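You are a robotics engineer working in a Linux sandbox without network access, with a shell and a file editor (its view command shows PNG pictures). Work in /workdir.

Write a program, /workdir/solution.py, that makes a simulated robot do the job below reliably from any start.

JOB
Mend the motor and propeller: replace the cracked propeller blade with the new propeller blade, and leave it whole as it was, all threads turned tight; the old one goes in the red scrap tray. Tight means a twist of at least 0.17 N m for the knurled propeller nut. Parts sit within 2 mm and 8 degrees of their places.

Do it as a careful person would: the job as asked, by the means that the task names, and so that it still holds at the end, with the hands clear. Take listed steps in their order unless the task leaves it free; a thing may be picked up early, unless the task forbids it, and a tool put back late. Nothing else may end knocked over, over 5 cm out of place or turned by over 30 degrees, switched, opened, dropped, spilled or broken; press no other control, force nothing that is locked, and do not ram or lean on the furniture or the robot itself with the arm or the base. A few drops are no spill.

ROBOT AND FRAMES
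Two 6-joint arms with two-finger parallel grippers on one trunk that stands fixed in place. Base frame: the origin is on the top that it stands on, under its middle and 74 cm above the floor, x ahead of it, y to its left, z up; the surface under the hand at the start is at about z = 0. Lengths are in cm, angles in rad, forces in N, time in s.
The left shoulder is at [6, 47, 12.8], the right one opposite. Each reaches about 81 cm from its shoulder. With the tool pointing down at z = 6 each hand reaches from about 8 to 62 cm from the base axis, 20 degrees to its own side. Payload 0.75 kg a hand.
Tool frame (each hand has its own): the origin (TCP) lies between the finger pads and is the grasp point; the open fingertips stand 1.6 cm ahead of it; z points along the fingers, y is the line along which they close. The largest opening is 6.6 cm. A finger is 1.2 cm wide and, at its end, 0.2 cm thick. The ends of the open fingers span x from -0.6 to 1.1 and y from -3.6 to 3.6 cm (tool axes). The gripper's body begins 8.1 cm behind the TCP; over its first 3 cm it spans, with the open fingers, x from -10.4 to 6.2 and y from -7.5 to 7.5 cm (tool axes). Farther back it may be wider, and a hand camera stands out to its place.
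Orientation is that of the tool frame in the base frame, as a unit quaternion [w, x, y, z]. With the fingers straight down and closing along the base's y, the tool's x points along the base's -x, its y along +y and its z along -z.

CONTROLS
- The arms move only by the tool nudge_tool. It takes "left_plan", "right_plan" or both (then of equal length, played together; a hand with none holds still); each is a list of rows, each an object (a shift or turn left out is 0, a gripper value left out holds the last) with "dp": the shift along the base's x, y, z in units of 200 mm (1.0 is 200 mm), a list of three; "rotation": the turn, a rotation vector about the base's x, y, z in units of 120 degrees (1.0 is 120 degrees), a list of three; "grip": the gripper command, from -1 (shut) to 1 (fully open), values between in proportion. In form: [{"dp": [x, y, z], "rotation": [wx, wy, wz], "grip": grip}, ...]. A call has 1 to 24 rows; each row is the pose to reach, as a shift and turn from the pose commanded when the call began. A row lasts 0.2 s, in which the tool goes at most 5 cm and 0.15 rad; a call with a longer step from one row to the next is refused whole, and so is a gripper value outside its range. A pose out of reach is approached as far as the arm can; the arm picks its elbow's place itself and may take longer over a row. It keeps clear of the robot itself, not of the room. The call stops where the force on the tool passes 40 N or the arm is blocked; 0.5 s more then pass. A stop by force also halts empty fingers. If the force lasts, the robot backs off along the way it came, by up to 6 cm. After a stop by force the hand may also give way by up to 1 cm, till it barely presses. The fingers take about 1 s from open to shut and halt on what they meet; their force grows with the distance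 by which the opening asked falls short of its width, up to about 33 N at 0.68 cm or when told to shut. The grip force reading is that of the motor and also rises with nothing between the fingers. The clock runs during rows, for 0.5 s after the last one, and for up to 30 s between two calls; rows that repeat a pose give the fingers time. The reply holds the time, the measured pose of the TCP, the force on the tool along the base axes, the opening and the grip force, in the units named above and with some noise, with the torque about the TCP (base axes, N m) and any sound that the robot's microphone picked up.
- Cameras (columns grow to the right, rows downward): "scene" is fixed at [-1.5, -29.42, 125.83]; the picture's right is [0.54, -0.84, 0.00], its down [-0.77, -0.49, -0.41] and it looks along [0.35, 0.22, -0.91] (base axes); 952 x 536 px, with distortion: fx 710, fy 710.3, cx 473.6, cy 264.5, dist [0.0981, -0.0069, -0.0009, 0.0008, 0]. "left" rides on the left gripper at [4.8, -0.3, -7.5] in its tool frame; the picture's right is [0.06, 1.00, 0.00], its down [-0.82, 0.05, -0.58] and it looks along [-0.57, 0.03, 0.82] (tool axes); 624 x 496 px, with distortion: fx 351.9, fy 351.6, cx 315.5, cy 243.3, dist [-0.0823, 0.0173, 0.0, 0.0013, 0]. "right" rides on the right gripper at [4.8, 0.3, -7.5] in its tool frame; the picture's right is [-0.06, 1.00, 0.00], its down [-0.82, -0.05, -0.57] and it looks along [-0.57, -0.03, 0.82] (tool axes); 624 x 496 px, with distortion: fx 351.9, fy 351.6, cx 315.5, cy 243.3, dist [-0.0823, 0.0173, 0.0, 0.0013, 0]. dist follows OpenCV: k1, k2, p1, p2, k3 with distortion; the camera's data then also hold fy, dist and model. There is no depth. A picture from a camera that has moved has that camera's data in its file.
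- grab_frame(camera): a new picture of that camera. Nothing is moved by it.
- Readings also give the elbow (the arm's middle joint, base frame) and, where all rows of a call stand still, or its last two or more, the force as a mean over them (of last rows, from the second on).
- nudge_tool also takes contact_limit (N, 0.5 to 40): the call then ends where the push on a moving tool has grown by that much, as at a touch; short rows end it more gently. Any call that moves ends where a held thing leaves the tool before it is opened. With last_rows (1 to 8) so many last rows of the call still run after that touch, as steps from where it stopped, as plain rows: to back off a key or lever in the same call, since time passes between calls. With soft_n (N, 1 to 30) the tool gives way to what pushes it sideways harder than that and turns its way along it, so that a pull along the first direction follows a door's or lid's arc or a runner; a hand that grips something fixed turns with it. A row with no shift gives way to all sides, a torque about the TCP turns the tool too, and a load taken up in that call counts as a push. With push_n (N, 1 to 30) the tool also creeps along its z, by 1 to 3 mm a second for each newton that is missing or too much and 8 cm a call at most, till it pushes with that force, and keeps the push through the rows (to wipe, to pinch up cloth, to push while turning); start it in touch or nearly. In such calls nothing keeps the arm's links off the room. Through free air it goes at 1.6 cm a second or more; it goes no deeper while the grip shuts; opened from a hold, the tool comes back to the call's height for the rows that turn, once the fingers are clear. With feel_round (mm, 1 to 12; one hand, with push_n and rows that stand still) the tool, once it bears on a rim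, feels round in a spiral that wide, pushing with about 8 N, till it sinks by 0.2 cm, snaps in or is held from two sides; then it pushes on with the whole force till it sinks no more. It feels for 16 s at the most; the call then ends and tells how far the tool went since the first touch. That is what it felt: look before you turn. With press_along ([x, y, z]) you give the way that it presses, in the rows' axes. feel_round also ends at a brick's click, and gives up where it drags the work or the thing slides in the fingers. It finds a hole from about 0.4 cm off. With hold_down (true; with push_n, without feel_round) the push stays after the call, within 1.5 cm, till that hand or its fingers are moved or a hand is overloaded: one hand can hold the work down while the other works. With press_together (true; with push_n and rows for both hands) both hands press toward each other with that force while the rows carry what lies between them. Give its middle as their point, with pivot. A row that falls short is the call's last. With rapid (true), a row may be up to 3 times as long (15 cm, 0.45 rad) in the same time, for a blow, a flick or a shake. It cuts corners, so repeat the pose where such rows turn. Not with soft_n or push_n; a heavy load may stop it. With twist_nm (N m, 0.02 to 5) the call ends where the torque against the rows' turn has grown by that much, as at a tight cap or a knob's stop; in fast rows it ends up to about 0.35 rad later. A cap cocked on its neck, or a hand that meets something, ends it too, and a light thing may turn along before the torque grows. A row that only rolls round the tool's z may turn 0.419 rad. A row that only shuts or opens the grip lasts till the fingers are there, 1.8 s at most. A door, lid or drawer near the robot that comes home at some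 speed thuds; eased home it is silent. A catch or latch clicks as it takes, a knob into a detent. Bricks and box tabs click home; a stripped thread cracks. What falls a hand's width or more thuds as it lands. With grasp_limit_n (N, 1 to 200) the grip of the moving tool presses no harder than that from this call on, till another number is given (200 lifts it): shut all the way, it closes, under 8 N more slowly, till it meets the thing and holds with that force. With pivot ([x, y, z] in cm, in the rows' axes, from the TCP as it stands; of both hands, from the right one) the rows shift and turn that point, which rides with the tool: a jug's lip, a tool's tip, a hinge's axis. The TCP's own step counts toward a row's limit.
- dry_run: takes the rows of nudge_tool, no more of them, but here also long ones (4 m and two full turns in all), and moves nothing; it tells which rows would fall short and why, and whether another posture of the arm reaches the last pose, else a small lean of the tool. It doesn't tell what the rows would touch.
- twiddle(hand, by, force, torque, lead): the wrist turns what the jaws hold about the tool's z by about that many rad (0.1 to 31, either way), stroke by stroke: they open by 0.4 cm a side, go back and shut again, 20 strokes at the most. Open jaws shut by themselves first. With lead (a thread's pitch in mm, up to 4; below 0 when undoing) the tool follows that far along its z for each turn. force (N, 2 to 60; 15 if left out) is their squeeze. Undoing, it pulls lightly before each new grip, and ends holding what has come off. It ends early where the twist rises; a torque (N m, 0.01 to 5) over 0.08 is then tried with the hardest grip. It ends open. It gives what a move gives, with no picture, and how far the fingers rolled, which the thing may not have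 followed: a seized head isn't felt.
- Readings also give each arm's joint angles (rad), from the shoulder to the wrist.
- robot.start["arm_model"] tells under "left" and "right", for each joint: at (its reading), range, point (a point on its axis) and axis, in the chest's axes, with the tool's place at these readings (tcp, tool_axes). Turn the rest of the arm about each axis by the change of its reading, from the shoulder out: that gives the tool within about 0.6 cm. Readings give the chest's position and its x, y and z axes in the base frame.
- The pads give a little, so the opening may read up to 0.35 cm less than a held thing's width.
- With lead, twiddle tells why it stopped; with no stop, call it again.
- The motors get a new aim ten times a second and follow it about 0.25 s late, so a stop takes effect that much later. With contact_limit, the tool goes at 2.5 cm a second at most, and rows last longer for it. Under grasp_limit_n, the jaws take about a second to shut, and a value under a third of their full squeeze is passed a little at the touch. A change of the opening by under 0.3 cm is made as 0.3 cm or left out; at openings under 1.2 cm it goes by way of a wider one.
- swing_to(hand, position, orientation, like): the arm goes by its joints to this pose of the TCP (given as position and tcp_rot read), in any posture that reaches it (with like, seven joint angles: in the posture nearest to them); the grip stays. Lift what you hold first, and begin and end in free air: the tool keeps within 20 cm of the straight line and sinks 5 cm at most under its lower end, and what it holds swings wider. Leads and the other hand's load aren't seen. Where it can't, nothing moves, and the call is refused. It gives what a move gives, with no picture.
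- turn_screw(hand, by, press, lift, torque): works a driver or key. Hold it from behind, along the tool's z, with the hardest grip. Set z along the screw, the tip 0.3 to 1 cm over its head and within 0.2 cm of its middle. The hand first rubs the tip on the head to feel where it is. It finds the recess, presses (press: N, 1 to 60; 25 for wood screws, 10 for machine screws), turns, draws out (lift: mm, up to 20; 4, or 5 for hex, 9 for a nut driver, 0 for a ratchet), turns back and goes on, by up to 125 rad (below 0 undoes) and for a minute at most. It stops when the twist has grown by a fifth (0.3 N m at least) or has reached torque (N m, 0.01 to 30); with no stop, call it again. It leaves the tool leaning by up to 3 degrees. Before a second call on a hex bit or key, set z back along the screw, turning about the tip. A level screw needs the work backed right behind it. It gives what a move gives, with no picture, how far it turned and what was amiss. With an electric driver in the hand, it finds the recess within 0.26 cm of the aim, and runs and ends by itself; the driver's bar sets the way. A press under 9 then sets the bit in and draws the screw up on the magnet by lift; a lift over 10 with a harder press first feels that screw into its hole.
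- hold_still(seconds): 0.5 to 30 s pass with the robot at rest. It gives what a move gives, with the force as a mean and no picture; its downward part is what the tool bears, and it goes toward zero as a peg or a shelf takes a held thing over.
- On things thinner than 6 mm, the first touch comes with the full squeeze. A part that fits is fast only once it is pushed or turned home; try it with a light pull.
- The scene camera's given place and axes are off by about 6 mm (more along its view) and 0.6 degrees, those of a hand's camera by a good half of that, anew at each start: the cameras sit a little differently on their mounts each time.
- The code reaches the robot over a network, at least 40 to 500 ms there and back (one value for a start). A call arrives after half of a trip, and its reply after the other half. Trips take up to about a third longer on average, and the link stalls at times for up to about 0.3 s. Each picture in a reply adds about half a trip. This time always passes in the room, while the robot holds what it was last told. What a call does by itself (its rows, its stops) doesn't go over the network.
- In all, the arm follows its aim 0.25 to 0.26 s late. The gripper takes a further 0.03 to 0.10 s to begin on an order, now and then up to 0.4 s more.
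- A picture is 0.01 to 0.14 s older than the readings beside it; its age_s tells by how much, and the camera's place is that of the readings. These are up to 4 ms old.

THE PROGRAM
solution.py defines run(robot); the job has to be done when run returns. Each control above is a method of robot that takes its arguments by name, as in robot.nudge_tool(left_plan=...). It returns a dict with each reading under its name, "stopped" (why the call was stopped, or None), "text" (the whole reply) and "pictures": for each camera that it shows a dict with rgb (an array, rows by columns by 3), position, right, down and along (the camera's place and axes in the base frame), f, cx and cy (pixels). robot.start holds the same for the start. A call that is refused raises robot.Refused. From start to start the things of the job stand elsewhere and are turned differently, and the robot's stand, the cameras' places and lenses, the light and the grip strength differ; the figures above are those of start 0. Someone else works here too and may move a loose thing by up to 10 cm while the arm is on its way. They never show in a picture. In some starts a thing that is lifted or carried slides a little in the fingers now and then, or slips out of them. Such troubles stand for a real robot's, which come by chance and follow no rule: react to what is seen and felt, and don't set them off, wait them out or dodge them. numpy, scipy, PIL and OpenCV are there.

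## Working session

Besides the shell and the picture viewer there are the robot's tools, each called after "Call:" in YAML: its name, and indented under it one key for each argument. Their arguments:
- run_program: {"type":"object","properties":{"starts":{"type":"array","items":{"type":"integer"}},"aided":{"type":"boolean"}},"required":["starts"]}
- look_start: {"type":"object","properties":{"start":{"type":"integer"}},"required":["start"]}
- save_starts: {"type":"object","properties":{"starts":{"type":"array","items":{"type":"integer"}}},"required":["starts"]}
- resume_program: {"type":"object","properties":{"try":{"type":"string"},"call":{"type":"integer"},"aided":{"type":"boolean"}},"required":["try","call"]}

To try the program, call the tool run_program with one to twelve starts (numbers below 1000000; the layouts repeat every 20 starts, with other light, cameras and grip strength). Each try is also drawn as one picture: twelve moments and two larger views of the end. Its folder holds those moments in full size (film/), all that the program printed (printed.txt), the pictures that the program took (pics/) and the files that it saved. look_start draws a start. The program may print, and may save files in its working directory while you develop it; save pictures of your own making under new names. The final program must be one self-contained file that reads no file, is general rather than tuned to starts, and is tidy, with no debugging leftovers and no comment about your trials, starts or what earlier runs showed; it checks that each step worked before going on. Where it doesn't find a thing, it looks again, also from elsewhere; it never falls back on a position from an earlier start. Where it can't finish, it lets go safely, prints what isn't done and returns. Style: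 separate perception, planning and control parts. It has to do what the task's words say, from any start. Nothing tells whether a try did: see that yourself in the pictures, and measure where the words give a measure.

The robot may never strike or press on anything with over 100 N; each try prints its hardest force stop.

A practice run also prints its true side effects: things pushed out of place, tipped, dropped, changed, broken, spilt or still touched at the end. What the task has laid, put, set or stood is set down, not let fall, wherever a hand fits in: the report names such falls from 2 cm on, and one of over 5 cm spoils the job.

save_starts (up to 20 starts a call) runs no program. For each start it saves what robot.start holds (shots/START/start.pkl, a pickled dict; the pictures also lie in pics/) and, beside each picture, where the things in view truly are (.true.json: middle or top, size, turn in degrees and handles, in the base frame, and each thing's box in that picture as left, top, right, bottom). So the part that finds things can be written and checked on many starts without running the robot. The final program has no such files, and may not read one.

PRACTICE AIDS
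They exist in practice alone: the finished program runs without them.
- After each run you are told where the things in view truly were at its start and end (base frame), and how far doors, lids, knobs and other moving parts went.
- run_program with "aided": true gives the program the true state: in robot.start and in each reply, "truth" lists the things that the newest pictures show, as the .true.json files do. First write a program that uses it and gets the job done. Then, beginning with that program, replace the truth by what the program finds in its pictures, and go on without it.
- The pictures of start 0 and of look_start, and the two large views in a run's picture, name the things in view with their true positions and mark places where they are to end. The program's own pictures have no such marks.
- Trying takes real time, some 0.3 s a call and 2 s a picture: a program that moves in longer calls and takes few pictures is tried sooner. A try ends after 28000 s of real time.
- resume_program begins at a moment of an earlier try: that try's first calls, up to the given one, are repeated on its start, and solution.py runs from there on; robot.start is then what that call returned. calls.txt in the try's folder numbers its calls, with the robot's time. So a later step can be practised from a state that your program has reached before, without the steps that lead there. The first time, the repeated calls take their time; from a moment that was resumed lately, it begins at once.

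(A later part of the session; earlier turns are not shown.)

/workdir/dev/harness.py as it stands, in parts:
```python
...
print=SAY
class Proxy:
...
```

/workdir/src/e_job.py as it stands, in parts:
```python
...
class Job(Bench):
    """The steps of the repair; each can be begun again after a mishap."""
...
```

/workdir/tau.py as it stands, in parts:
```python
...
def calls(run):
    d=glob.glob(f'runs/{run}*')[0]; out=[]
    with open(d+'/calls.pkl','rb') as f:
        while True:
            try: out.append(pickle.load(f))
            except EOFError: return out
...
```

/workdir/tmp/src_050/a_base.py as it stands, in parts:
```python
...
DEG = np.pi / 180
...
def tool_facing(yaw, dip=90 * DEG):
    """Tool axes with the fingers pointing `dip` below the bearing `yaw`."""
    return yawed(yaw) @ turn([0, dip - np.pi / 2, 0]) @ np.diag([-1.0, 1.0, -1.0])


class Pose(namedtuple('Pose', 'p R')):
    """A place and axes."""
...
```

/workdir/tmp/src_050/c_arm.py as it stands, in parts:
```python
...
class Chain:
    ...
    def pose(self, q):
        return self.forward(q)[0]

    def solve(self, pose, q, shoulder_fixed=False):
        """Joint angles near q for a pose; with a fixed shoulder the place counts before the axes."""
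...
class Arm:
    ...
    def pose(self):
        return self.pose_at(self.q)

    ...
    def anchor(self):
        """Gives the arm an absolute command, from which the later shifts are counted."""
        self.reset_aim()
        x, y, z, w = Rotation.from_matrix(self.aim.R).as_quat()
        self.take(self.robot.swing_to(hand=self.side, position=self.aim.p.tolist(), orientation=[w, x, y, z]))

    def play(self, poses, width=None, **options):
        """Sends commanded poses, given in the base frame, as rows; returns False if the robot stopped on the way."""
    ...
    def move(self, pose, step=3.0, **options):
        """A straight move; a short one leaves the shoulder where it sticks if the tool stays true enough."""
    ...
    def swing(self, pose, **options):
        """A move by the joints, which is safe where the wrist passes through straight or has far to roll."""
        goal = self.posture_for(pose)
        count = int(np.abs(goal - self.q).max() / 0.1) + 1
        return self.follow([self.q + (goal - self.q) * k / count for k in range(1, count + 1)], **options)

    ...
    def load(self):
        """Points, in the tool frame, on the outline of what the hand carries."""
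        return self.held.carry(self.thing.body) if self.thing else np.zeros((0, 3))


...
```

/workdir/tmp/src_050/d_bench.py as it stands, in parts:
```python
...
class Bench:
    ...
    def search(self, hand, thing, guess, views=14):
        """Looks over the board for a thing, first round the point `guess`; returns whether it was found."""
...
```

```bash
cd /workdir && cat cl.py cq.py tr.py; cat dev/harness.py; cat mk.sh body.py; cat ed.py
```

```text
import pickle,sys,glob,numpy as np
d=glob.glob(f'runs/{sys.argv[1]}*')[0]; a,b=map(int,sys.argv[2].split('-')); side=sys.argv[3] if len(sys.argv)>3 else 'right'
with open(d+'/calls.pkl','rb') as f:
    while True:
        try: n,k,o,r=pickle.load(f)
        except EOFError: break
        if a<=n<=b: print(n,k[:5],o or '',f"t{r['t']:.0f}",r[side+'_position'],'q6',r[side+'_joint angles'][-1],'F',r[side+'_ft_force'],'M',r[side+'_moment'],'w',r[side+'_gripper_width'],r[side+'_grasp_force'],(r.get('stopped') or '')[:50])
import pickle,sys,glob,numpy as np
d=glob.glob(f'runs/{sys.argv[1]}*')[0]; side=sys.argv[2]; R=[tuple(map(int,a.split('-'))) for a in sys.argv[3:]]
with open(d+'/calls.pkl','rb') as f:
    while True:
        try: n,k,o,r=pickle.load(f)
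        except EOFError: break
        if any(a<=n<=b for a,b in R): print(n,f"t{r['t']:.0f}",r[side+'_position'],r[side+'_joint angles'],r[side+'_gripper_width'])
exec(open('/workdir/dv.py').read())
run,st,a,b=sys.argv[1],sys.argv[2],*map(int,sys.argv[3].split('-')); keys=sys.argv[4:]
A=looks(run,st); ax=np.array([33,-6.5 if int(st)%20 in(1,3,11,18) else -1.5,0])
for n,m in A.items():
    if a<=n<=b:
        print(n,m['side'][0],''.join(f" | {t['name'].replace('propeller ','')[-9:]} {np.array(t['centre'])-ax} y{t.get('yaw'):.0f} t{t.get('tilt')}" for t in (m['truth'] or []) if 'centre' in t and any(k in t['name'] for k in keys) and np.linalg.norm((np.array(t['centre'])-ax)[:2])<12))


import pickle,base64,sys,traceback,time,builtins
np.set_printoptions(suppress=True,linewidth=220,precision=2)
def ypr(R): return Rotation.from_matrix(R).as_euler('ZYX',degrees=True).round(1)
def LOG(*a,**k):
    with open('log.txt','a') as f: builtins.print(*[np.round(x,2) if isinstance(x,(float,np.floating)) else x for x in a],file=f,**k)
def SAY(*a): LOG(*a); builtins.print(*a)
print=SAY
class Proxy:
    def __init__(s,robot,n=0): s._r=robot; s.n=n; s.start=robot.start; s.Refused=robot.Refused; s.last=robot.start; s.truth=robot.start.get('truth'); s.t=0; s.pics=0
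    def __getattr__(s,k):
        f=getattr(s._r,k)
        def g(**kw):
            s.n+=1; r=f(**kw)
            if r.get('truth'): s.truth=r['truth']
            if 't' in r: s.last=r; s.t=r['t']
            if k=='grab_frame': s.pics+=1
            else:
                with open('calls.pkl','ab') as fl: pickle.dump((s.n,k,{a:b for a,b in kw.items() if not a.endswith('plan')},{a:b for a,b in r.items() if a not in('text','pictures','truth')}),fl)
            if r.get('stopped'): (LOG if 'torque' in r['stopped'] else SAY)('  STOP',s.n,r['stopped'][:80])
            if r.get('heard'): (LOG if r['heard'] in('pop','snap') else SAY)('  HEARD',s.n,r['heard'])
            ex=[l for l in r['text'].split('\n') if not l.startswith(('left','right','chest','t:','truth','taken','heard','stops so')) and l.strip()]
            if ex and not r.get('stopped'): LOG('  TEXT',s.n,'|'.join(ex)[:300])
            return r
        return g
    def __reduce__(s): return (type(None),())
def truth(job,*keys,out=LOG):
    T=job.right.robot.truth or []; ax=getattr(job,'true_axis',np.zeros(3)); o=''
    for t in T:
        if "centre" in t and any(k in t["name"] for k in keys): o+=f" | {t['name'].replace('propeller ','')[-7:]} {np.array(t['centre'])-ax} y{t.get('yaw'):.0f} t{t.get('tilt')}"
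    if T: out('   T',o)
def _wrap(cls,name,after):
    f=getattr(cls,name); static=isinstance(cls.__dict__[name],staticmethod)
    def g(*a,**k):
        r=f(*a,**k); after(r,*a,**k); return r
    setattr(cls,name,staticmethod(g) if static else g)
_look=Hand.look
def _look2(h,*a,**k):
    q=h.q.copy(); p=h.pose.p; P=_look(h,*a,**k)
    d={k:v for k,v in P.__dict__.items() if k not in('rgb','clear','camera')}
    d.update(camera=tuple(P.camera),tool=tuple(h.pose),width=h.width,truth=h.robot.truth,n=h.robot.n,k=h.robot.pics,side=h.side,creep=h.chain.pose(h.q).p-h.chain.pose(q).p,jump=h.pose.p-p,held=h.held and tuple(h.held),thing=h.thing and h.thing.name)
    with open('looks.pkl','ab') as f: pickle.dump(d,f)
    if np.linalg.norm(d['jump'])>0.5: LOG('  ',h.robot.n,'jump',d['jump'],P.agreeing)
    return P
Hand.look=_look2
_wrap(Arm,'grip',lambda r,h,w: w==0 and LOG('  ',h.robot.n,'grip',h.side[0],h.width))
_wrap(Arm,'ease',lambda r,h,p,*a,**k: LOG('  ',h.robot.n,'ease',r,'err',h.pose.p-p,'push',h.push,'thing' if h.thing else 'pinch',h.carried.p if h.thing else h.pinch))
_wrap(Arm,'anchor',lambda r,h: h.robot.n>6 and SAY('  ',h.robot.n,'ANCHOR',h.side))
_wrap(Arm,'settle',lambda r,h,p,*a,**k: np.linalg.norm(h.pose.p-p.p)<0.3 or LOG('  ',h.robot.n,'UNSETTLED',h.pose.p-p.p,h.force))
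_wrap(Arm,'roll',lambda r,h,a,**k: a==0.1 and LOG('  ',h.robot.n,'twist',h.q[5],h.moment[2]))
_wrap(Arm,'bear_down',lambda r,h,f: LOG('  ',h.robot.n,'bear',f,h.force))
_wrap(Bench,'see',lambda r,j,h,t,g,half: LOG('  ',h.robot.n,'see',t.name,half,r and (r.p,round(np.degrees(r.yaw)))))
_wrap(Bench,'feel_floor',lambda r,h,t,p,tool: LOG('  ',h.robot.n,'floor',r.p-p.p))
_wrap(Job,'find_on_motor',lambda r,j,t,z: LOG('  ',j.right.robot.n,'on motor',t.name,r and r.p))
_wrap(Job,'find_hub',lambda r,j,P: LOG('  ',j.right.robot.n,'hub',j.hub.p,np.degrees(j.hub.yaw)))
_wrap(Job,'check_held',lambda r,j,P: LOG('  ',j.right.robot.n,'held',j.right.held.p,ypr(j.right.carried.R),'shaft',j.shaft))
_wrap(Job,'look_down',lambda r,j,*a: LOG('  ',j.right.robot.n,'blades',np.degrees(r)))
_wrap(Job,'screw_on',lambda r,j: LOG('   nut turn',j.nut_turn))
def _things(): return {t.name:t for t in globals().values() if isinstance(t,(Disc,Blade,Tray))}
def _pack(o):
    if isinstance(o,(Hand,Chain,Job,Layout)): return ('obj',type(o).__name__,{k:_pack(v) for k,v in o.__dict__.items() if k not in('robot','other')})
    if isinstance(o,(Disc,Blade,Tray)): return ('part',o.name)
    if isinstance(o,Pose): return ('pose',tuple(o))
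    if type(o) is dict: return ('dict',[(_pack(k),_pack(v)) for k,v in o.items()])
    return ('raw',o)
def _unpack(d,robot):
    if d[0]=='raw': return d[1]
    if d[0]=='pose': return Pose(*d[1])
    if d[0]=='part': return _things()[d[1]]
    if d[0]=='dict': return {_unpack(k,robot):_unpack(v,robot) for k,v in d[1]}
    o=object.__new__(globals()[d[1]]); o.__dict__.update({k:_unpack(v,robot) for k,v in d[2].items()}); o.robot=robot; return o
def checkpoint(job,k):
    pickle.dump((job.right.robot.n,k,_pack(job)),open(f'cp_{k}.pkl','wb'))
def begin(robot):
    if 'STATE' in globals() and robot.start['t']>0:
        n,k,d=pickle.loads(base64.b64decode(STATE)); job=_unpack(d,Proxy(robot,n)); job.left.other,job.right.other=job.right,job.left; return job,k
    job=Job(Proxy(robot))
    for t in robot.start.get('truth') or []:
        if t['name']=='motor stand': job.true_axis=np.r_[t['centre'][:2],0]
    return job,0
def drive(robot,stop=99,after=None):
    job,first=begin(robot); r=job.right.robot
    for k,(name,step) in enumerate(job.steps()):
        if k<first or k>=stop: continue
        checkpoint(job,k); LOG(f'[{k}] {name} #{r.n} t{r.t:.0f} p{r.pics}')
        try: job.attempt(step)
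        except Exception as e:
            SAY('FAILED',k,r.n,repr(e),'|'.join(f'{f.name}:{f.lineno}' for f in traceback.extract_tb(e.__traceback__))); return job
        if after: after(job,k)
    checkpoint(job,min(stop,len(job.steps()))); SAY(f'END #{r.n} t{r.t:.0f} p{r.pics}')
    return job
_spot=spot
def spot(P,t,*a):
    r=_spot(P,t,*a)
    if r[0]<0.75: LOG('     spot',t.name,float(r[0]),r[1] and r[1].p)
    return r
_wrap(Picture,'share',lambda r,P,pts,col: 0.2<r<0.8 and LOG('     share',col.__name__,float(r)))
_rec=Job.recover
def _rec2(job):
    for h in (job.left,job.right):
        if h.thing: SAY('   lost',h.thing.name,h.carried.p,h.width,'#',h.robot.n)
    _rec(job); truth(job,'blade','plate','washer','nut','orange')
Job.recover=_rec2
#!/bin/bash
# mk.sh [run_dir checkpoint]
( cat src/[a-z]*.py dev/harness.py; if [ -n "$1" ]; then echo "STATE='$(base64 -w0 runs/$1*/cp_$2.pkl)'"; fi; cat body.py ) > solution.py && python3 -c "import solution"
def run(robot):
    drive(robot,99,lambda job,k: truth(job,'ller blade','propeller hub','bell') if k in (2,9,11,13,16,21) else None)
def sub(f,a,b,n=1):
    f='src/'+f+'.py'; s=open(f).read(); assert s.count(a)>=1,(f,a); open(f,'w').write(s.replace(a,b) if n==0 else s.replace(a,b,n))
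def rep(f,a,b,new):
    f='src/'+f+'.py'; s=open(f).read(); i=s.index(a); j=s.index(b,i+1) if b else len(s); open(f,'w').write(s[:i]+new+s[j:])
```

```bash
cd /workdir && ls runs | tail -15; grep -n "" runs/050_start67/log.txt | cut -c1-260 | tail -60
```

```text
049_start34
049_start35
049_start36
050_start40
050_start41
050_start43
050_start44
050_start45
050_start46
050_start51
050_start57
050_start58
050_start59
050_start62
050_start67
38:   138 grip r 2.38
39:   146 grip r 2.35
40:   152 grip r 2.35
41:   158 grip r 2.31
42:   164 grip r 2.35
43:   173 grip r 2.35
44:   188 ease False err [-0.12 -0.14  1.65] push 6.05 thing [-10.46 -16.49   1.35]
45:[7] take off the washer #190 t340 p23
46:   193 on motor washer [-0.06  0.04 11.53]
47:   198 grip r 1.67
48:   205 ease False err [-0.13 -0.1   1.75] push 4.48 thing [ -1.85 -25.8    1.46]
49:[8] take off the back plate #207 t368 p25
50:   210 on motor back plate [-0.06  0.05 10.58]
51:   217 grip r 4.9
52:   224 ease False err [-0.14 -0.11  1.84] push 3.97 thing [  4.79 -24.18   1.54]
53:[9] take off the hub plate #226 t398 p27
54:   229 on motor hub plate [-0.09  0.03  9.88]
55:   234 grip r 4.28
56:   244 ease False err [-0.14 -0.14  1.5 ] push 5.05 thing [-9.52 -9.52  1.2 ]
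57:   T  | or bell [-0.1  0.1  8.8] y32 t0 | rey hub [-0.1  0.1  9.2] y-58 t0 | blade [-17.5 -21.    0.3] y-88 t5 | blade [2.7 5.5 9.1] y62 t4 | blade [-6.2 -0.3  9.1] y-175 t4 | d blade [ 3.1 -5.1  9. ] y-58 t5
58:[10] hold the hub down #246 t429 p29
59:   247 bear 0 [-1.1  1.5  0.6]
60:   259 bear 8 [ 1.  -1.6  6.9]
61:   260 grip l 0.68
62:   261 bear 12 [ 3.  -5.1 13.6]
63:[11] scrap the cracked blade #261 t449 p31
64:   265 hub [-0.07  0.04  9.8 ] -58.53
65:   267 hub [-0.08  0.06  9.8 ] -58.7
66:   269 grip r 1.26
67:   289 ease False err [-0.01  0.05  1.74] push 8.01 thing [  8.27 -12.88   2.69]
68:   T  | or bell [-0.2  0.2  8.8] y32 t0 | rey hub [-0.1  0.1  9.2] y-58 t0 | blade [-17.5 -21.    0.3] y-88 t5 | blade [2.7 5.6 9.4] y62 t0 | blade [-6.3 -0.1  9.4] y-178 t1 | d blade [  3.3 -13.5   1.9] y-171 t5
69:[12] let go of the hub #291 t496 p38
70:   295 bear 0 [ 1.2 -1.7 -1.7]
71:[13] fit the new blade #303 t523 p38
72:   306 see new blade 3 (array([-17.18, -16.31,   0.88]), -88)
73:   308 see new blade 1 (array([-17.15, -16.17,   0.89]), -89)
74:   310 ease False err [-0.02 -0.08  1.21] push 8.13 pinch [-17.16 -16.86   0.48]
75:   310 floor [0.02 0.07 0.44]
76:   320 UNSETTLED [0.07 0.22 0.48] [ 2.7  2.2 -2. ]
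77:   321 grip r 0.0
78:   325 see new blade 3 (array([-17.17, -16.3 ,   0.88]), -88)
79:   329 see new blade 1 (array([-17.15, -16.14,   0.89]), -88)
80:   331 ease False err [-0.06 -0.17  1.21] push 12.92 pinch [-17.19 -16.91   0.47]
81:   331 floor [0.02 0.06 0.44]
82:   342 grip r 1.02
83:   346 hub [-0.04 -0.02  9.8 ] -59.43
84:   348 hub [-0.04 -0.01  9.8 ] -59.58
85:   367 ease False err [ 0.07 -0.03  0.13] push 5.34 thing [ 0.71 -1.21 10.46]
86:   370 hub [-0.02  0.    9.8 ] -59.11
87:   383 ease False err [0.03 0.   0.18] push 3.73 thing [ 0.7  -1.17 10.49]
88:   386 hub [-0.04  0.04  9.8 ] -59.02
89:   399 ease False err [0.04 0.05 0.17] push 4.45 thing [ 0.73 -1.16 10.48]
90:   403 hub [0.   0.06 9.8 ] -57.96
91:   418 ease False err [-0.04  0.03  0.29] push 5.41 thing [ 0.64 -1.   10.6 ]
92:   420 UNSETTLED [0.15 0.1  0.27] [7.5 9.6 2.3]
93:   421 hub [0.01 0.07 9.8 ] -58.05
94:   428 ease False err [0.01 0.02 0.31] push 5.7 thing [ 0.83 -1.2  10.62]
95:   433 hub [-0.    0.08  9.8 ] -58.2
96:   441 ease False err [0.01 0.09 0.28] push 4.58 thing [ 0.63 -0.86 10.6 ]
97:FAILED 13 442 Unfinished('the new blade does not go onto its pin') drive:1881|attempt:1311|fit_blade:1632|lay_on_pin:1660
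```

```bash
cd /workdir && for d in runs/049_* runs/050_*; do echo $d; sed -n '/^\[13\]/,/^\[14\]/p' $d/log.txt | grep -E "floor|grip r|ease.*thing|ease.*pinch \[ ?0|UNSET" | cut -c1-110 | sed 's/  */ /g' | tr '\n' ';'; echo; done; python3 cq.py 050_start67 right 306-345
```

```text
runs/049_start22
 323 floor [0.01 0.03 0.18]; 329 grip r 1.0; 347 ease True err [ 0.02 0. -0.05] push 2.54 thing [ 0.75 -1.12 10.25]; 351 grip r 0.0; 361 ease False err [-0.05 -0.05 0.09] push 5.66 pinch [ 0.67 -1.16 9.84];
runs/049_start23

runs/049_start27
 330 floor [0.01 0.07 0.38]; 340 grip r 1.04; 363 ease True err [ 0.05 -0.01 -0.04] push 2.57 thing [ 0.61 -1.2 10.26]; 367 grip r 0.0; 376 ease False err [ 0.05 -0.09 0.11] push 5.34 pinch [ 0.61 -1.26 9.86];
runs/049_start28
 313 floor [0.01 0.03 0.2 ]; 319 grip r 1.03; 338 ease True err [ 0.09 0.01 -0.15] push 2.4 thing [ 0.79 -1.15 10.17]; 342 grip r 0.0; 352 ease False err [ 0.02 -0.02 0.03] push 7.13 pinch [ 0.73 -1.19 9.78];
runs/049_start29
 333 floor [0. 0.02 0.09]; 338 grip r 1.01; 357 ease True err [ 0.05 0.07 -0.1 ] push -1.42 thing [ 0.78 -1.05 10.2 ]; 361 grip r 0.0; 371 ease False err [ 0.12 -0. 0.02] push 5.76 pinch [ 0.85 -1.11 9.77];
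runs/049_start30
 349 floor [0. 0.02 0.09]; 356 grip r 1.01; 362 UNSETTLED [0.14 0.12 0.26] [3.8 3.8 1.7]; 376 ease True err [ 0.01 0.04 -0.04] push 4.6 thing [ 0.58 -1.2 10.26]; 380 grip r 0.0; 391 ease False err [ 0.11 -0.04 0.05] push 9.49 pinch [ 0.68 -1.28 9.79];
runs/049_start31

runs/049_start32
 314 floor [0.01 0.05 0.31]; 316 grip r 0.99; 332 ease True err [ 0. 0.06 -0.11] push 2.11 thing [ 0.6 -1.08 10.2 ]; 336 grip r 0.0; 343 ease False err [0.06 0. 0.14] push 5.52 pinch [ 0.65 -1.13 9.89];
runs/049_start33
 337 floor [0. 0.04 0.22]; 341 grip r 1.01; 354 ease True err [ 0.01 0.03 -0. ] push -0.16 thing [ 0.6 -1.18 10.31]; 358 grip r 0.0; 369 ease False err [0.12 0. 0.05] push 7.25 pinch [ 0.72 -1.21 9.8 ];
runs/049_start34
 322 floor [0. 0.02 0.1 ]; 328 grip r 1.03; 342 ease True err [ 0.03 0.04 -0.01] push 0.36 thing [ 0.65 -1.13 10.3 ]; 346 grip r 0.0; 360 ease False err [0.11 0.02 0.03] push 6.51 pinch [ 0.73 -1.16 9.77];
runs/049_start35
 314 floor [0.01 0.06 0.29]; 320 grip r 1.03; 351 ease True err [ 0. -0. -0.1] push 0.66 thing [ 0.68 -1.19 10.21]; 355 grip r 0.0; 365 ease False err [ 0.09 -0.02 0.02] push 7.31 pinch [ 0.76 -1.22 9.77];
runs/049_start36
 322 floor [0.01 0.03 0.19]; 326 grip r 1.01; 347 ease True err [ 0. 0.01 -0.08] push 0.57 thing [ 0.64 -1.16 10.24]; 351 grip r 0.0; 365 ease False err [-0.01 0.04 0.12] push 5.37 pinch [ 0.62 -1.14 9.87];
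runs/050_start40

runs/050_start41
 316 floor [0.01 0.03 0.17]; 318 grip r 1.01; 332 ease True err [-0.03 0.02 -0.04] push -0.08 thing [ 0.58 -1.17 10.27]; 336 grip r 0.0; 350 ease False err [ 0.03 -0.05 0.07] push 5.21 pinch [ 0.63 -1.23 9.82];
runs/050_start43
 339 floor [0. 0.03 0.18]; 344 grip r 1.01; 366 ease True err [ 0.05 -0.03 -0. ] push 2.55 thing [ 0.45 -1.33 10.3 ]; 370 grip r 0.0; 381 ease False err [ 0.06 -0.13 0.09] push 7.49 pinch [ 0.47 -1.41 9.84];
runs/050_start44
 344 floor [0.01 0.03 0.19]; 349 grip r 1.02; 374 ease True err [-0.01 0.02 -0.04] push 4.76 thing [ 0.55 -1.28 10.27]; 378 grip r 0.0; 393 ease False err [ 0.05 -0.02 0.12] push 5.83 pinch [ 0.6 -1.32 9.86];
runs/050_start45
 326 floor [0. 0.02 0.18]; 334 grip r 1.01; 355 ease True err [-0. -0.03 -0.22] push 0.33 thing [ 0.63 -1.18 10.09]; 359 grip r 0.0; 371 ease False err [ 0.12 -0.05 0.02] push 5.64 pinch [ 0.74 -1.18 9.77];
runs/050_start46
 345 floor [0.01 0.03 0.2 ]; 347 grip r 1.02; 353 UNSETTLED [0.16 0.1 0.24] [3.3 3.7 1.4]; 362 ease True err [-0.09 0.02 -0.06] push -0.06 thing [ 0.43 -1.18 10.25]; 366 grip r 0.0; 381 ease False err [0.07 0.01 0.12] push 5.6 pinch [ 0.59 -1.17 9.88];
runs/050_start51

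runs/050_start57
 351 floor [0. 0.03 0.17]; 358 grip r 1.02; 365 UNSETTLED [-0.02 0.11 0.3 ] [4. 4.7 1.5]; 374 ease True err [ 0.1 -0.05 -0.14] push 0.63 thing [ 0.69 -1.32 10.17]; 378 grip r 0.0; 395 ease False err [0.12 0.02 0.02] push 6.93 pinch [ 0.71 -1.24 9.77];
runs/050_start58
 321 floor [0. 0.03 0.17]; 329 grip r 1.0; 351 ease False err [-0.04 -0.04 0.42] push 3.97 thing [ 0.57 -1.22 10.73]; 370 ease True err [ 0.06 0.06 -0.05] push 3.28 thing [ 0.68 -1.1 10.26]; 374 grip r 0.0; 384 ease False err [ 0.11 -0.05 0.07] push 9.22 pinch [ 0.73 -1.22 9.82];
runs/050_start59
 364 floor [-0. -0.01 -0.04]; 373 grip r 1.01; 391 ease True err [ 0. 0.02 -0.14] push 1.27 thing [ 0.94 -0.78 10.18]; 395 grip r 0.0;
runs/050_start62
 314 floor [0. 0.02 0.14]; 320 grip r 1.02; 340 ease True err [-0.08 -0.05 -0.12] push 0.19 thing [ 0.53 -1.24 10.19]; 344 grip r 0.0; 356 ease False err [-0. 0.03 0.06] push 5.47 pinch [ 0.61 -1.16 9.81];
runs/050_start67
 310 floor [0.02 0.07 0.44]; 320 UNSETTLED [0.07 0.22 0.48] [ 2.7 2.2 -2. ]; 321 grip r 0.0; 331 floor [0.02 0.06 0.44]; 342 grip r 1.02; 367 ease False err [ 0.07 -0.03 0.13] push 5.34 thing [ 0.71 -1.21 10.46]; 383 ease False err [0.03 0. 0.18] push 3.73 thing [ 0.7 -1.17 10.49]; 399 ease False err [0.04 0.05 0.17] push 4.45 thing [ 0.73 -1.16 10.48]; 418 ease False err [-0.04 0.03 0.29] push 5.41 thing [ 0.64 -1. 10.6 ]; 420 UNSETTLED [0.15 0.1 0.27] [7.5 9.6 2.3]; 428 ease False err [0.01 0.02 0.31] push 5.7 thing [ 0.83 -1.2 10.62]; 441 ease False err [0.01 0.09 0.28] push 4.58 thing [ 0.63 -0.86 10.6 ];
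307 t533 [15.8, -19.19, 2.56] [1.206, -0.051, 0.0, 2.389, 0.066, 0.63, 2.632] 2.79
309 t536 [15.66, -19.08, 1.41] [1.206, -0.014, 0.0, 2.398, 0.084, 0.586, 2.613] 2.79
310 t538 [15.65, -19.09, 1.37] [1.208, -0.012, 0.0, 2.4, 0.084, 0.585, 2.613] 2.79
311 t539 [15.69, -18.92, 2.04] [1.208, -0.037, 0.0, 2.4, 0.084, 0.588, 2.606] 2.79
312 t540 [15.67, -19.15, 1.46] [1.208, -0.017, 0.0, 2.4, 0.079, 0.59, 2.611] 2.79
313 t542 [15.64, -19.01, 2.06] [1.206, -0.037, 0.0, 2.4, 0.091, 0.595, 2.601] 2.79
314 t543 [15.62, -19.22, 1.49] [1.204, -0.017, 0.0, 2.4, 0.086, 0.595, 2.604] 2.79
315 t544 [15.76, -18.99, 1.98] [1.206, -0.033, 0.0, 2.396, 0.08, 0.597, 2.609] 2.79
316 t546 [15.62, -19.16, 1.4] [1.206, -0.012, 0.0, 2.396, 0.084, 0.597, 2.616] 2.79
317 t547 [15.78, -18.9, 1.97] [1.208, -0.03, 0.0, 2.395, 0.077, 0.593, 2.613] 2.79
318 t548 [15.66, -18.93, 1.63] [1.211, -0.017, 0.0, 2.395, 0.079, 0.59, 2.616] 2.79
319 t550 [15.69, -19.03, 1.68] [1.206, -0.017, 0.0, 2.389, 0.082, 0.606, 2.613] 2.79
320 t551 [15.79, -18.7, 2.26] [1.21, -0.035, 0.0, 2.389, 0.073, 0.599, 2.625] 2.79
321 t552 [15.72, -18.66, 2.27] [1.21, -0.037, 0.0, 2.389, 0.08, 0.599, 2.618] 0.0
322 t554 [15.77, -18.66, 2.28] [1.21, -0.037, 0.0, 2.389, 0.077, 0.599, 2.62] 2.79
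323 t555 [15.89, -18.64, 5.27] [1.211, -0.117, 0.0, 2.351, 0.056, 0.709, 2.649] 2.79
324 t556 [16.03, -18.7, 4.35] [1.201, -0.086, 0.0, 2.353, 0.068, 0.695, 2.628] 2.79
326 t560 [15.81, -18.85, 2.53] [1.208, -0.04, 0.0, 2.381, 0.072, 0.628, 2.621] 2.79
327 t561 [15.8, -18.81, 2.96] [1.208, -0.059, 0.0, 2.384, 0.075, 0.627, 2.616] 2.79
328 t562 [15.68, -19.06, 2.68] [1.206, -0.061, 0.0, 2.4, 0.082, 0.607, 2.611] 2.79
330 t565 [15.6, -19.16, 1.36] [1.208, -0.014, 0.0, 2.402, 0.084, 0.585, 2.608] 2.79
331 t566 [15.61, -19.15, 1.36] [1.208, -0.014, 0.0, 2.402, 0.082, 0.585, 2.611] 2.79
332 t568 [15.58, -19.06, 1.77] [1.208, -0.028, 0.0, 2.4, 0.084, 0.593, 2.604] 2.79
333 t569 [15.7, -18.9, 1.88] [1.208, -0.031, 0.0, 2.4, 0.082, 0.585, 2.611] 2.79
334 t570 [15.65, -19.09, 1.38] [1.206, -0.014, 0.0, 2.4, 0.089, 0.585, 2.604] 2.79
335 t572 [15.74, -18.92, 1.98] [1.206, -0.033, 0.0, 2.4, 0.082, 0.588, 2.611] 2.79
336 t573 [15.6, -19.23, 1.35] [1.208, -0.012, 0.0, 2.398, 0.082, 0.595, 2.608] 2.79
337 t574 [15.68, -19.02, 1.88] [1.206, -0.03, 0.0, 2.398, 0.082, 0.595, 2.606] 2.79
338 t575 [15.59, -19.17, 1.4] [1.206, -0.012, 0.0, 2.396, 0.086, 0.597, 2.602] 2.79
339 t577 [15.74, -18.95, 1.91] [1.206, -0.03, 0.0, 2.395, 0.079, 0.595, 2.606] 2.79
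340 t578 [15.78, -18.61, 1.98] [1.21, -0.03, 0.0, 2.396, 0.082, 0.578, 2.611] 2.79
341 t579 [15.62, -18.93, 1.5] [1.21, -0.016, 0.0, 2.396, 0.082, 0.586, 2.613] 2.79
342 t581 [15.62, -18.99, 1.46] [1.21, -0.012, 0.0, 2.396, 0.08, 0.588, 2.616] 1.02
343 t582 [15.76, -19.15, 4.04] [1.21, -0.087, 0.0, 2.367, 0.059, 0.693, 2.642] 1.02
344 t583 [15.93, -19.26, 7.92] [1.206, -0.182, 0.0, 2.309, 0.042, 0.836, 2.669] 1.02
345 t587 [35.29, -5.74, 13.69] [0.904, 0.511, 0.0, 1.147, 0.127, 1.447, 1.899] 1.02
```

```bash
cd /workdir && sed -n 1,207p src/b3_things.py
```

```text
# ---------------------------------------------------------------------------
# Perception: the things
# ---------------------------------------------------------------------------
def ring(inner, outer):
    return np.vstack([circle(radius, 0, 36)[:-1] for radius in np.linspace(inner, outer, 4)])


class Disc:
    """A turned part; its origin is the middle of its foot.

    seat is the foot's height on the motor, profile its (radius, height) pairs, bite the fingertips' height on it.
    """
    origin = 0.0
    middle = 0.0
    least = 0.45
    yaws = [0.0]
    leeway = (0.3, 0.3, 0.03, 0.2, 0.2, 0.01)

    def __init__(self, name, colour, seat, profile, bore, bite, width):
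        self.name, self.colour, self.seat, self.profile = name, colour, seat, profile
        self.bore, self.bite, self.width = bore, bite, width
        self.radius, self.height = profile[0][0], profile[-1][1]
        self.opening = min(self.width + 2.0, OPEN)
        self.face = min(self.height, 2.0)
        self.marks = [(ring(bore + 0.12, self.radius - 0.15), colour), (ring(self.radius + 0.4, self.radius + 1.0), is_floor)]
        if bore:
            self.marks.append((ring(0, bore - 0.2), lambda tone: 1 - 0.7 * colour(tone)))
        self.body = np.vstack([circle(self.radius, self.height, 12), [[0, 0, self.height]]])

    def outline(self, eye):
        spacing = 0.08 * self.radius
        edges = [silhouette(self.profile, eye, spacing)]
        if self.bore:
            edges.append(along(circle(self.bore, self.height), 0.1))
        return [(*edge, any_edge) for edge in edges]

    def is_at(self, picture, pose):
        return picture.share(pose.carry(ring(self.bore + 0.15, self.radius - 0.15) + self.face * UP), self.colour) > 0.5

    def grasp(self, pose, yaw, dip):
        return pinching(pose.p + self.bite * UP, tool_facing(yaw, dip))


class Knob(Disc):
    """A part that is held on the tool's axis, so that a roll of the wrist turns it in place."""

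    def grasp(self, pose, yaw, dip=90 * DEG):
        return Pose(pose.p + (self.bite + PINCH[2]) * UP, tool_facing(yaw, dip))


class Blade:
    """A propeller blade; its origin is the upper end of the hole in its root, x points to the tip."""
    SHAPE = ((1.2, 0.55), (2.3, 0.73), (4.5, 1.09), (6.9, 1.0), (8.4, 0.9), (9.15, 0.78), (10.15, 0.3))
    origin = 0.87
    middle = 3.5
    height = 1.0
    width = 1.03
    face = 0.5
    least = 0.4
    yaws = np.arange(0, 360, 4) * DEG
    leeway = (0.3, 0.3, 0.03, 0.2, 0.5, 3)
    opening = 2.8

    def __init__(self, name):
        self.name = name
        side = np.array([[x, -y, -0.36] for x, y in self.SHAPE])
        self.shape = np.vstack([side, side[::-1] * [1, -1, 1]])
        self.body = along(np.vstack([[-0.6, -0.55, 0], self.shape * [1, 1, 0], [-0.6, 0.55, 0]]), 1.0)[0]
        strip = lambda start, end, *sides: np.array([[x, y, 0] for x in np.linspace(start, end, 24) for y in sides])
        self.marks = [(strip(-0.3, 8.7, -0.3, 0.3), is_grey), (strip(9.3, 9.9, -0.2, 0.2), is_yellow),
                      (np.vstack([strip(0, 10, -1.8, 1.8), strip(-1.5, -1.0, 0), strip(10.7, 11.2, 0)]), is_floor)]

    @staticmethod
    def root_outline(eye):
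        return [(*along(oblong(1.75, 1.1, 0, 0.275), 0.1, 0.15), any_edge),
                (*along(oblong(0.42, 0.42, 0), 0.05, 0.1), any_edge)]

    def outline(self, eye):
        tip = self.shape[self.shape[:, 0] >= self.SHAPE[-3][0]]
        points, directions = along(self.shape, 0.25)
        foil = (points[:, 0] > 2) & (points[:, 0] < tip[0, 0] - 0.2)
        return self.root_outline(eye) + [(points[foil], directions[foil], darker_edge),
                                         (*along(np.vstack([tip, tip[:1]]), 0.15, 0.1), edge_of(is_yellow))]

    def is_at(self, picture, pose):
        return picture.share(pose.carry(self.marks[1][0] - 0.6 * UP), is_yellow) > 0.25

    @staticmethod
    def grasp(pose, out, below, dip):
        return pinching(pose.p + out * heading(pose.yaw) - below * UP, tool_facing(pose.yaw, dip))


class Tray:
    """The scrap tray; its origin is the middle of its foot, x runs along it."""
    name = 'scrap tray'
    LENGTH, WIDTH, FLOOR = 14.5, 8.5, 0.4
    origin = 0.0
    middle = 0.0
    face = 2.2
    least = 0.55
    yaws = np.arange(0, 180, 4) * DEG
    leeway = (0.5, 0.5, 0.03, 0.2, 0.2, 4)

    def __init__(self):
        rim = lambda extra: along(oblong(self.LENGTH + 2 * extra, self.WIDTH + 2 * extra, self.face), 0.5)[0]
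        self.body = rim(0)
        self.marks = [(np.vstack([rim(-0.5), rim(-1.2)]), is_red), (rim(0.9), lambda tone: 1 - is_red(tone))]

    def outline(self, eye):
        points, directions = along(oblong(self.LENGTH, self.WIDTH, self.face), 0.3, 1.0)
        far = ((eye - points) * np.cross(directions, UP)).sum(1) < 0.5
        return [(points[far], directions[far], edge_of(is_red))]

    def is_at(self, picture, pose):
        return all(picture.share(pose.carry(points), colour) > 0.7 for points, colour in self.marks)


SPINNER = Knob('spinner', is_orange, 10.85, ((2.47, 0), (2.47, 0.8), (2.4, 1.6), (2.22, 2.4), (1.95, 3.1), (1.63, 3.7),
                                             (1.26, 4.2), (0.88, 4.6), (0.55, 4.85), (0.05, 5.0)), 0, 0.5, 4.9)
NUT = Knob('nut', is_steel, 12.0, ((1.23, 0), (1.23, 1.1)), 0.455, 0.15, 2.35)
WASHER = Disc('washer', is_brass, 11.4, ((0.88, 0), (0.88, 0.6)), 0.45, 0.1, 1.6)
BACK_PLATE = Disc('back plate', is_white, 10.5, ((2.5, 0), (2.5, 0.4), (2.1, 0.9)), 0.42, 0.0, 4.88)
HUB_PLATE = Disc('hub plate', is_blue, 9.8, ((2.2, 0), (2.2, 0.7)), 0.44, 0.2, 4.28)
OLD_BLADE, NEW_BLADE, TRAY = Blade('cracked blade'), Blade('new blade'), Tray()


def spot(picture, thing, middle, half, foot):
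    """The pose within ±half of `middle` where the picture's colours match the thing best, and how well (0 to 1)."""
    size = max(np.linalg.norm(points[:, :2], axis=1).max() for points, _ in thing.marks)
    cell = np.clip(size / 14, 0.1, 0.25)
    reach = int(size / cell) + 1
    points, tone, shown = picture.plan_view(at_height(middle, foot + thing.face), half + reach * cell, cell)
    shown = (shown & (points[..., 0] < BOARD[1] + 2.5)).astype(np.float32)
    layers = [(colour(tone) * shown).astype(np.float32) for _, colour in thing.marks]
    best = 0, None
    for yaw in thing.yaws:
        score = 1
        for (marks, _), layer in zip(thing.marks, layers):
            columns, rows = np.round((marks @ yawed(yaw).T)[:, :2] / cell).astype(int).T + reach
            kernel = np.zeros((2 * reach + 1,) * 2, np.float32)
            np.add.at(kernel, (rows, columns), 1 / len(marks))
            mean = lambda values: cv2.filter2D(values, -1, kernel)[reach:-reach, reach:-reach]
            seen = mean(shown)
            score = score * mean(layer) / np.maximum(seen, 0.6) * (0.9 + 0.1 * seen)
        if score.max() > best[0]:
            place = points[reach:-reach, reach:-reach].reshape(-1, 3)[score.argmax()]
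            best = score.max(), level(at_height(place, foot + thing.origin), yaw)
    return best


def locate(picture, outline, pose, span, yaw_span=0.0):
    """The level shift and turn of `pose`, within ±span and ±yaw_span, at which the picture shows the outline best."""
    edges = outline(pose.inverse().carry(picture.camera.p))
    pixel = np.linalg.norm(picture.camera.p - pose.p) / picture.focal[0]
    size = max(np.abs(points[:, :2]).max() for points, _, _ in edges)
    grid = lambda span, step: np.linspace(-span, span, 2 * int(np.ceil(span / step)) + 1)
    shifts = np.stack(np.meshgrid(grid(span, 1.5 * pixel), grid(span, 1.5 * pixel), [0.0]), -1).reshape(-1, 3)
    best = -1, pose
    for yaw in grid(yaw_span, 2 * pixel / size):
        R, score = yawed(yaw) @ pose.R, 0
        for points, directions, test in edges:
            points = pose.p + points @ R.T
            normals = unit(picture.project(points + 1e-3 * directions @ R.T) - picture.project(points))[:, ::-1] * [-1, 1]
            pixels = picture.project(points + shifts[:, None])
            inner, outer = (picture.tone(picture.colours(pixels + k * normals)) for k in (-1.5, 1.5))
            liking = test(inner, outer) * (1 + ramp(np.linalg.norm(inner - outer, axis=0), 0, 1))
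            score = score + (liking * picture.shows(pixels)).sum(1) / np.sqrt(len(points))
        if score.max() > best[0]:
            best = score.max(), Pose(pose.p + shifts[score.argmax()], R)
    return best[1]


def fit_pose(picture, outline, pose, leeway, reaches=(4, 3, 2)):
    """A thing's pose from its outline, starting from `pose`; leeway is in cm and degrees, in the thing's axes."""
    leeway = np.array(leeway) * np.repeat([1, DEG], 3)
    moved = lambda x: pose @ Pose(leeway[:3] * x[:3], turn(leeway[3:] * x[3:]))
    x, _, agreeing = fit_outline(picture, outline, lambda x: moved(x).inverse() @ picture.camera, 6, reaches)
    return moved(x), agreeing


def find_lying(picture, thing, guess, half, floor_under):
    """The pose of a lying thing within ±half of `guess`, or None; floor_under(thing, pose) is the height it lies at."""
    floor = floor_under(thing, guess)
    score, pose = spot(picture, thing, guess.p, half, floor)
    if pose is not None and floor_under(thing, pose) != floor:
        score, pose = spot(picture, thing, pose.p, 3, floor_under(thing, pose))
    if score < thing.least:
        return None
    pose = locate(picture, thing.outline, pose, 0.4, 3 * DEG * (len(thing.yaws) > 1))
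    pose = fit_pose(picture, thing.outline, pose, thing.leeway)[0]
    return level(pose.p, pose.yaw)


def hub_outline(eye):
    """Rim, slot walls and pins; the origin lies on the axis at the hub's top, x runs along a slot."""
    rim = circle(2.15, -0.03, 180)
    edges = [along(rim[10:51], 0.15), along(rim[130:171], 0.15)]
    edges += [along([[0.37, 0.64, 0], [2.1, 0.64, 0]], 0.1, 0.15), along([[2.1, -0.64, 0], [0.37, -0.64, 0]], 0.1, 0.15)]
    pins = [along(circle(0.135, 0) + PIN * heading(k * 120 * DEG), 0.04) for k in range(3)]
    return [(*edge, any_edge) for edge in edges] + [(*edge, lighter_edge) for edge in pins]


def shaft_outline(eye):
    """The shaft's flat end; the origin is its middle."""
    return [(*along(circle(0.305, 0), 0.05), any_edge)]
```

```bash
cd /workdir && python3 -c "
import pickle,numpy as np
s=pickle.load(open('shots/0/start.pkl','rb'))
print(s['arm_model']['right']['range'])
"
python3 - <<'E'
import pickle,glob,re,numpy as np
for d in sorted(glob.glob('runs/049_*')+glob.glob('runs/050_*')):
    L=open(d+'/log.txt').read()
    if '[13]' not in L: continue
    t=L[L.index('[13]'):]
    m=re.search(r'(\d+) grip r 1',t); 
    if not m: continue
    n=int(m.group(1)); see=re.findall(r'see new blade 1 (.*)',t)[0]
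    with open(d+'/calls.pkl','rb') as f:
        while True:
            k,_,o,r=pickle.load(f)
            if k==n: print(d[5:],r['right_position'],r['right_joint angles'],see); break
E
```

```text
[[-3.05433, 3.05433], [-1.81514, 1.22173], [0.0, 0.0], [0.03491, 3.10669], [-3.05433, 3.05433], [-1.8326, 2.19911], [-3.05433, 3.05433]]
049_start22 [15.81, -16.49, 1.86] [1.208, 0.045, 0.0, 2.3, 0.141, 0.635, 2.686] (array([-16.96, -13.24,   0.88]), -90)
049_start27 [16.26, -16.9, 1.75] [1.22, 0.037, 0.0, 2.318, 0.061, 0.613, 2.665] (array([-16.55, -14.19,   0.88]), -90)
049_start28 [16.07, -16.69, 2.23] [1.183, 0.014, 0.0, 2.334, 0.192, 0.593, 2.66] (array([-16.92, -13.71,   0.88]), -91)
049_start29 [15.84, -16.06, 2.07] [1.215, 0.03, 0.0, 2.321, 0.143, 0.579, 2.679] (array([-17.12, -13.53,   0.88]), -91)
049_start30 [15.34, -15.41, 1.99] [1.23, 0.049, 0.0, 2.299, 0.161, 0.592, 2.704] (array([-16.94, -12.87,   0.87]), -89)
049_start32 [31.42, -27.76, 3.16] [0.511, 0.112, 0.0, 2.159, 0.276, 0.923, 1.422] (array([-16.22,  -5.95,   0.88]), -89)
049_start33 [16.06, -16.55, 2.4] [1.182, 0.009, 0.0, 2.337, 0.208, 0.585, 2.656] (array([-16.98, -13.83,   0.88]), -89)
049_start34 [15.82, -16.13, 2.15] [1.211, 0.019, 0.0, 2.335, 0.159, 0.562, 2.693] (array([-16.93, -13.65,   0.88]), -91)
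049_start35 [15.67, -15.54, 2.26] [1.225, 0.031, 0.0, 2.311, 0.141, 0.578, 2.77] (array([-16.48, -13.49,   0.89]), -91)
049_start36 [15.77, -14.82, 2.33] [1.225, 0.044, 0.0, 2.299, 0.162, 0.562, 2.78] (array([-16.54, -12.24,   0.88]), -91)
050_start41 [16.12, -20.98, 2.36] [1.141, -0.12, 0.0, 2.498, 0.162, 0.531, 2.557] (array([-16.71, -13.74,   0.88]), -91)
050_start43 [15.64, -21.05, 2.16] [1.161, -0.113, 0.0, 2.492, 0.143, 0.546, 2.609] (array([-16.96, -13.84,   0.88]), -91)
050_start44 [16.05, -16.51, 2.18] [1.199, 0.026, 0.0, 2.318, 0.15, 0.609, 2.684] (array([-16.87, -13.58,   0.88]), -90)
050_start45 [16.27, -17.03, 1.91] [1.194, 0.03, 0.0, 2.321, 0.131, 0.618, 2.611] (array([-16.61, -13.58,   0.88]), -90)
050_start46 [15.85, -14.77, 2.04] [1.23, 0.079, 0.0, 2.248, 0.126, 0.641, 2.745] (array([-16.83, -11.9 ,   0.88]), -89)
050_start57 [16.21, -15.3, 2.22] [1.192, 0.059, 0.0, 2.274, 0.192, 0.623, 2.738] (array([-16.98, -12.35,   0.88]), -90)
050_start58 [16.16, -21.77, 2.08] [1.101, -0.098, 0.0, 2.471, 0.208, 0.613, 2.56] (array([-16.95, -13.57,   0.88]), -91)
050_start59 [16.14, -14.71, 2.18] [1.199, 0.058, 0.0, 2.285, 0.211, 0.576, 2.787] (array([-16.45, -12.41,   0.85]), -90)
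050_start62 [16.09, -16.26, 1.91] [1.204, 0.047, 0.0, 2.299, 0.138, 0.623, 2.686] (array([-17.12, -13.21,   0.88]), -90)
050_start67 [15.62, -18.99, 1.46] [1.21, -0.012, 0.0, 2.396, 0.08, 0.588, 2.616] (array([-17.15, -16.17,   0.89]), -89)
```

```bash
cd /workdir && cp body.py body_drive.py && cat > body.py <<'E'
def run(robot):
    job=Job(Proxy(robot)); h=job.right; h.anchor(); job.left.anchor()
    job.left.move(Pose(np.array([25.,35,26]),job.left.pose.R))
    for p in ([15.8,-14,14],[16,-20,14],[23,-25,14],[31,-28,14],[38,-22,16],[33,-3,22],[45,-5,22]):
        P=Pose(np.array(p,float),tool_facing(-90*DEG if p[0]<20 else 0,100*DEG)); h.swing(P)
        h.move(P)
        c0=h.chain.solve(h.aim,h.q); out=[]
        for d in (-0.05,-0.02,0,0.03,0.01,0,-0.01,-0.02,-0.03,-0.04,-0.03,-0.02,-0.01,0,0.01):
            c=c0.copy(); c[1]+=d; h.play([h.chain.pose(c)]*2); out.append((c-h.q)[1])
        r=np.linalg.norm((h.chain.pose(h.q).p-h.chain.points[0])[:2])
        print(round(r,1),h.q[1:3],(np.array(out)*1000).round().astype(int))
E
./mk.sh
```

```text
(no output)
```

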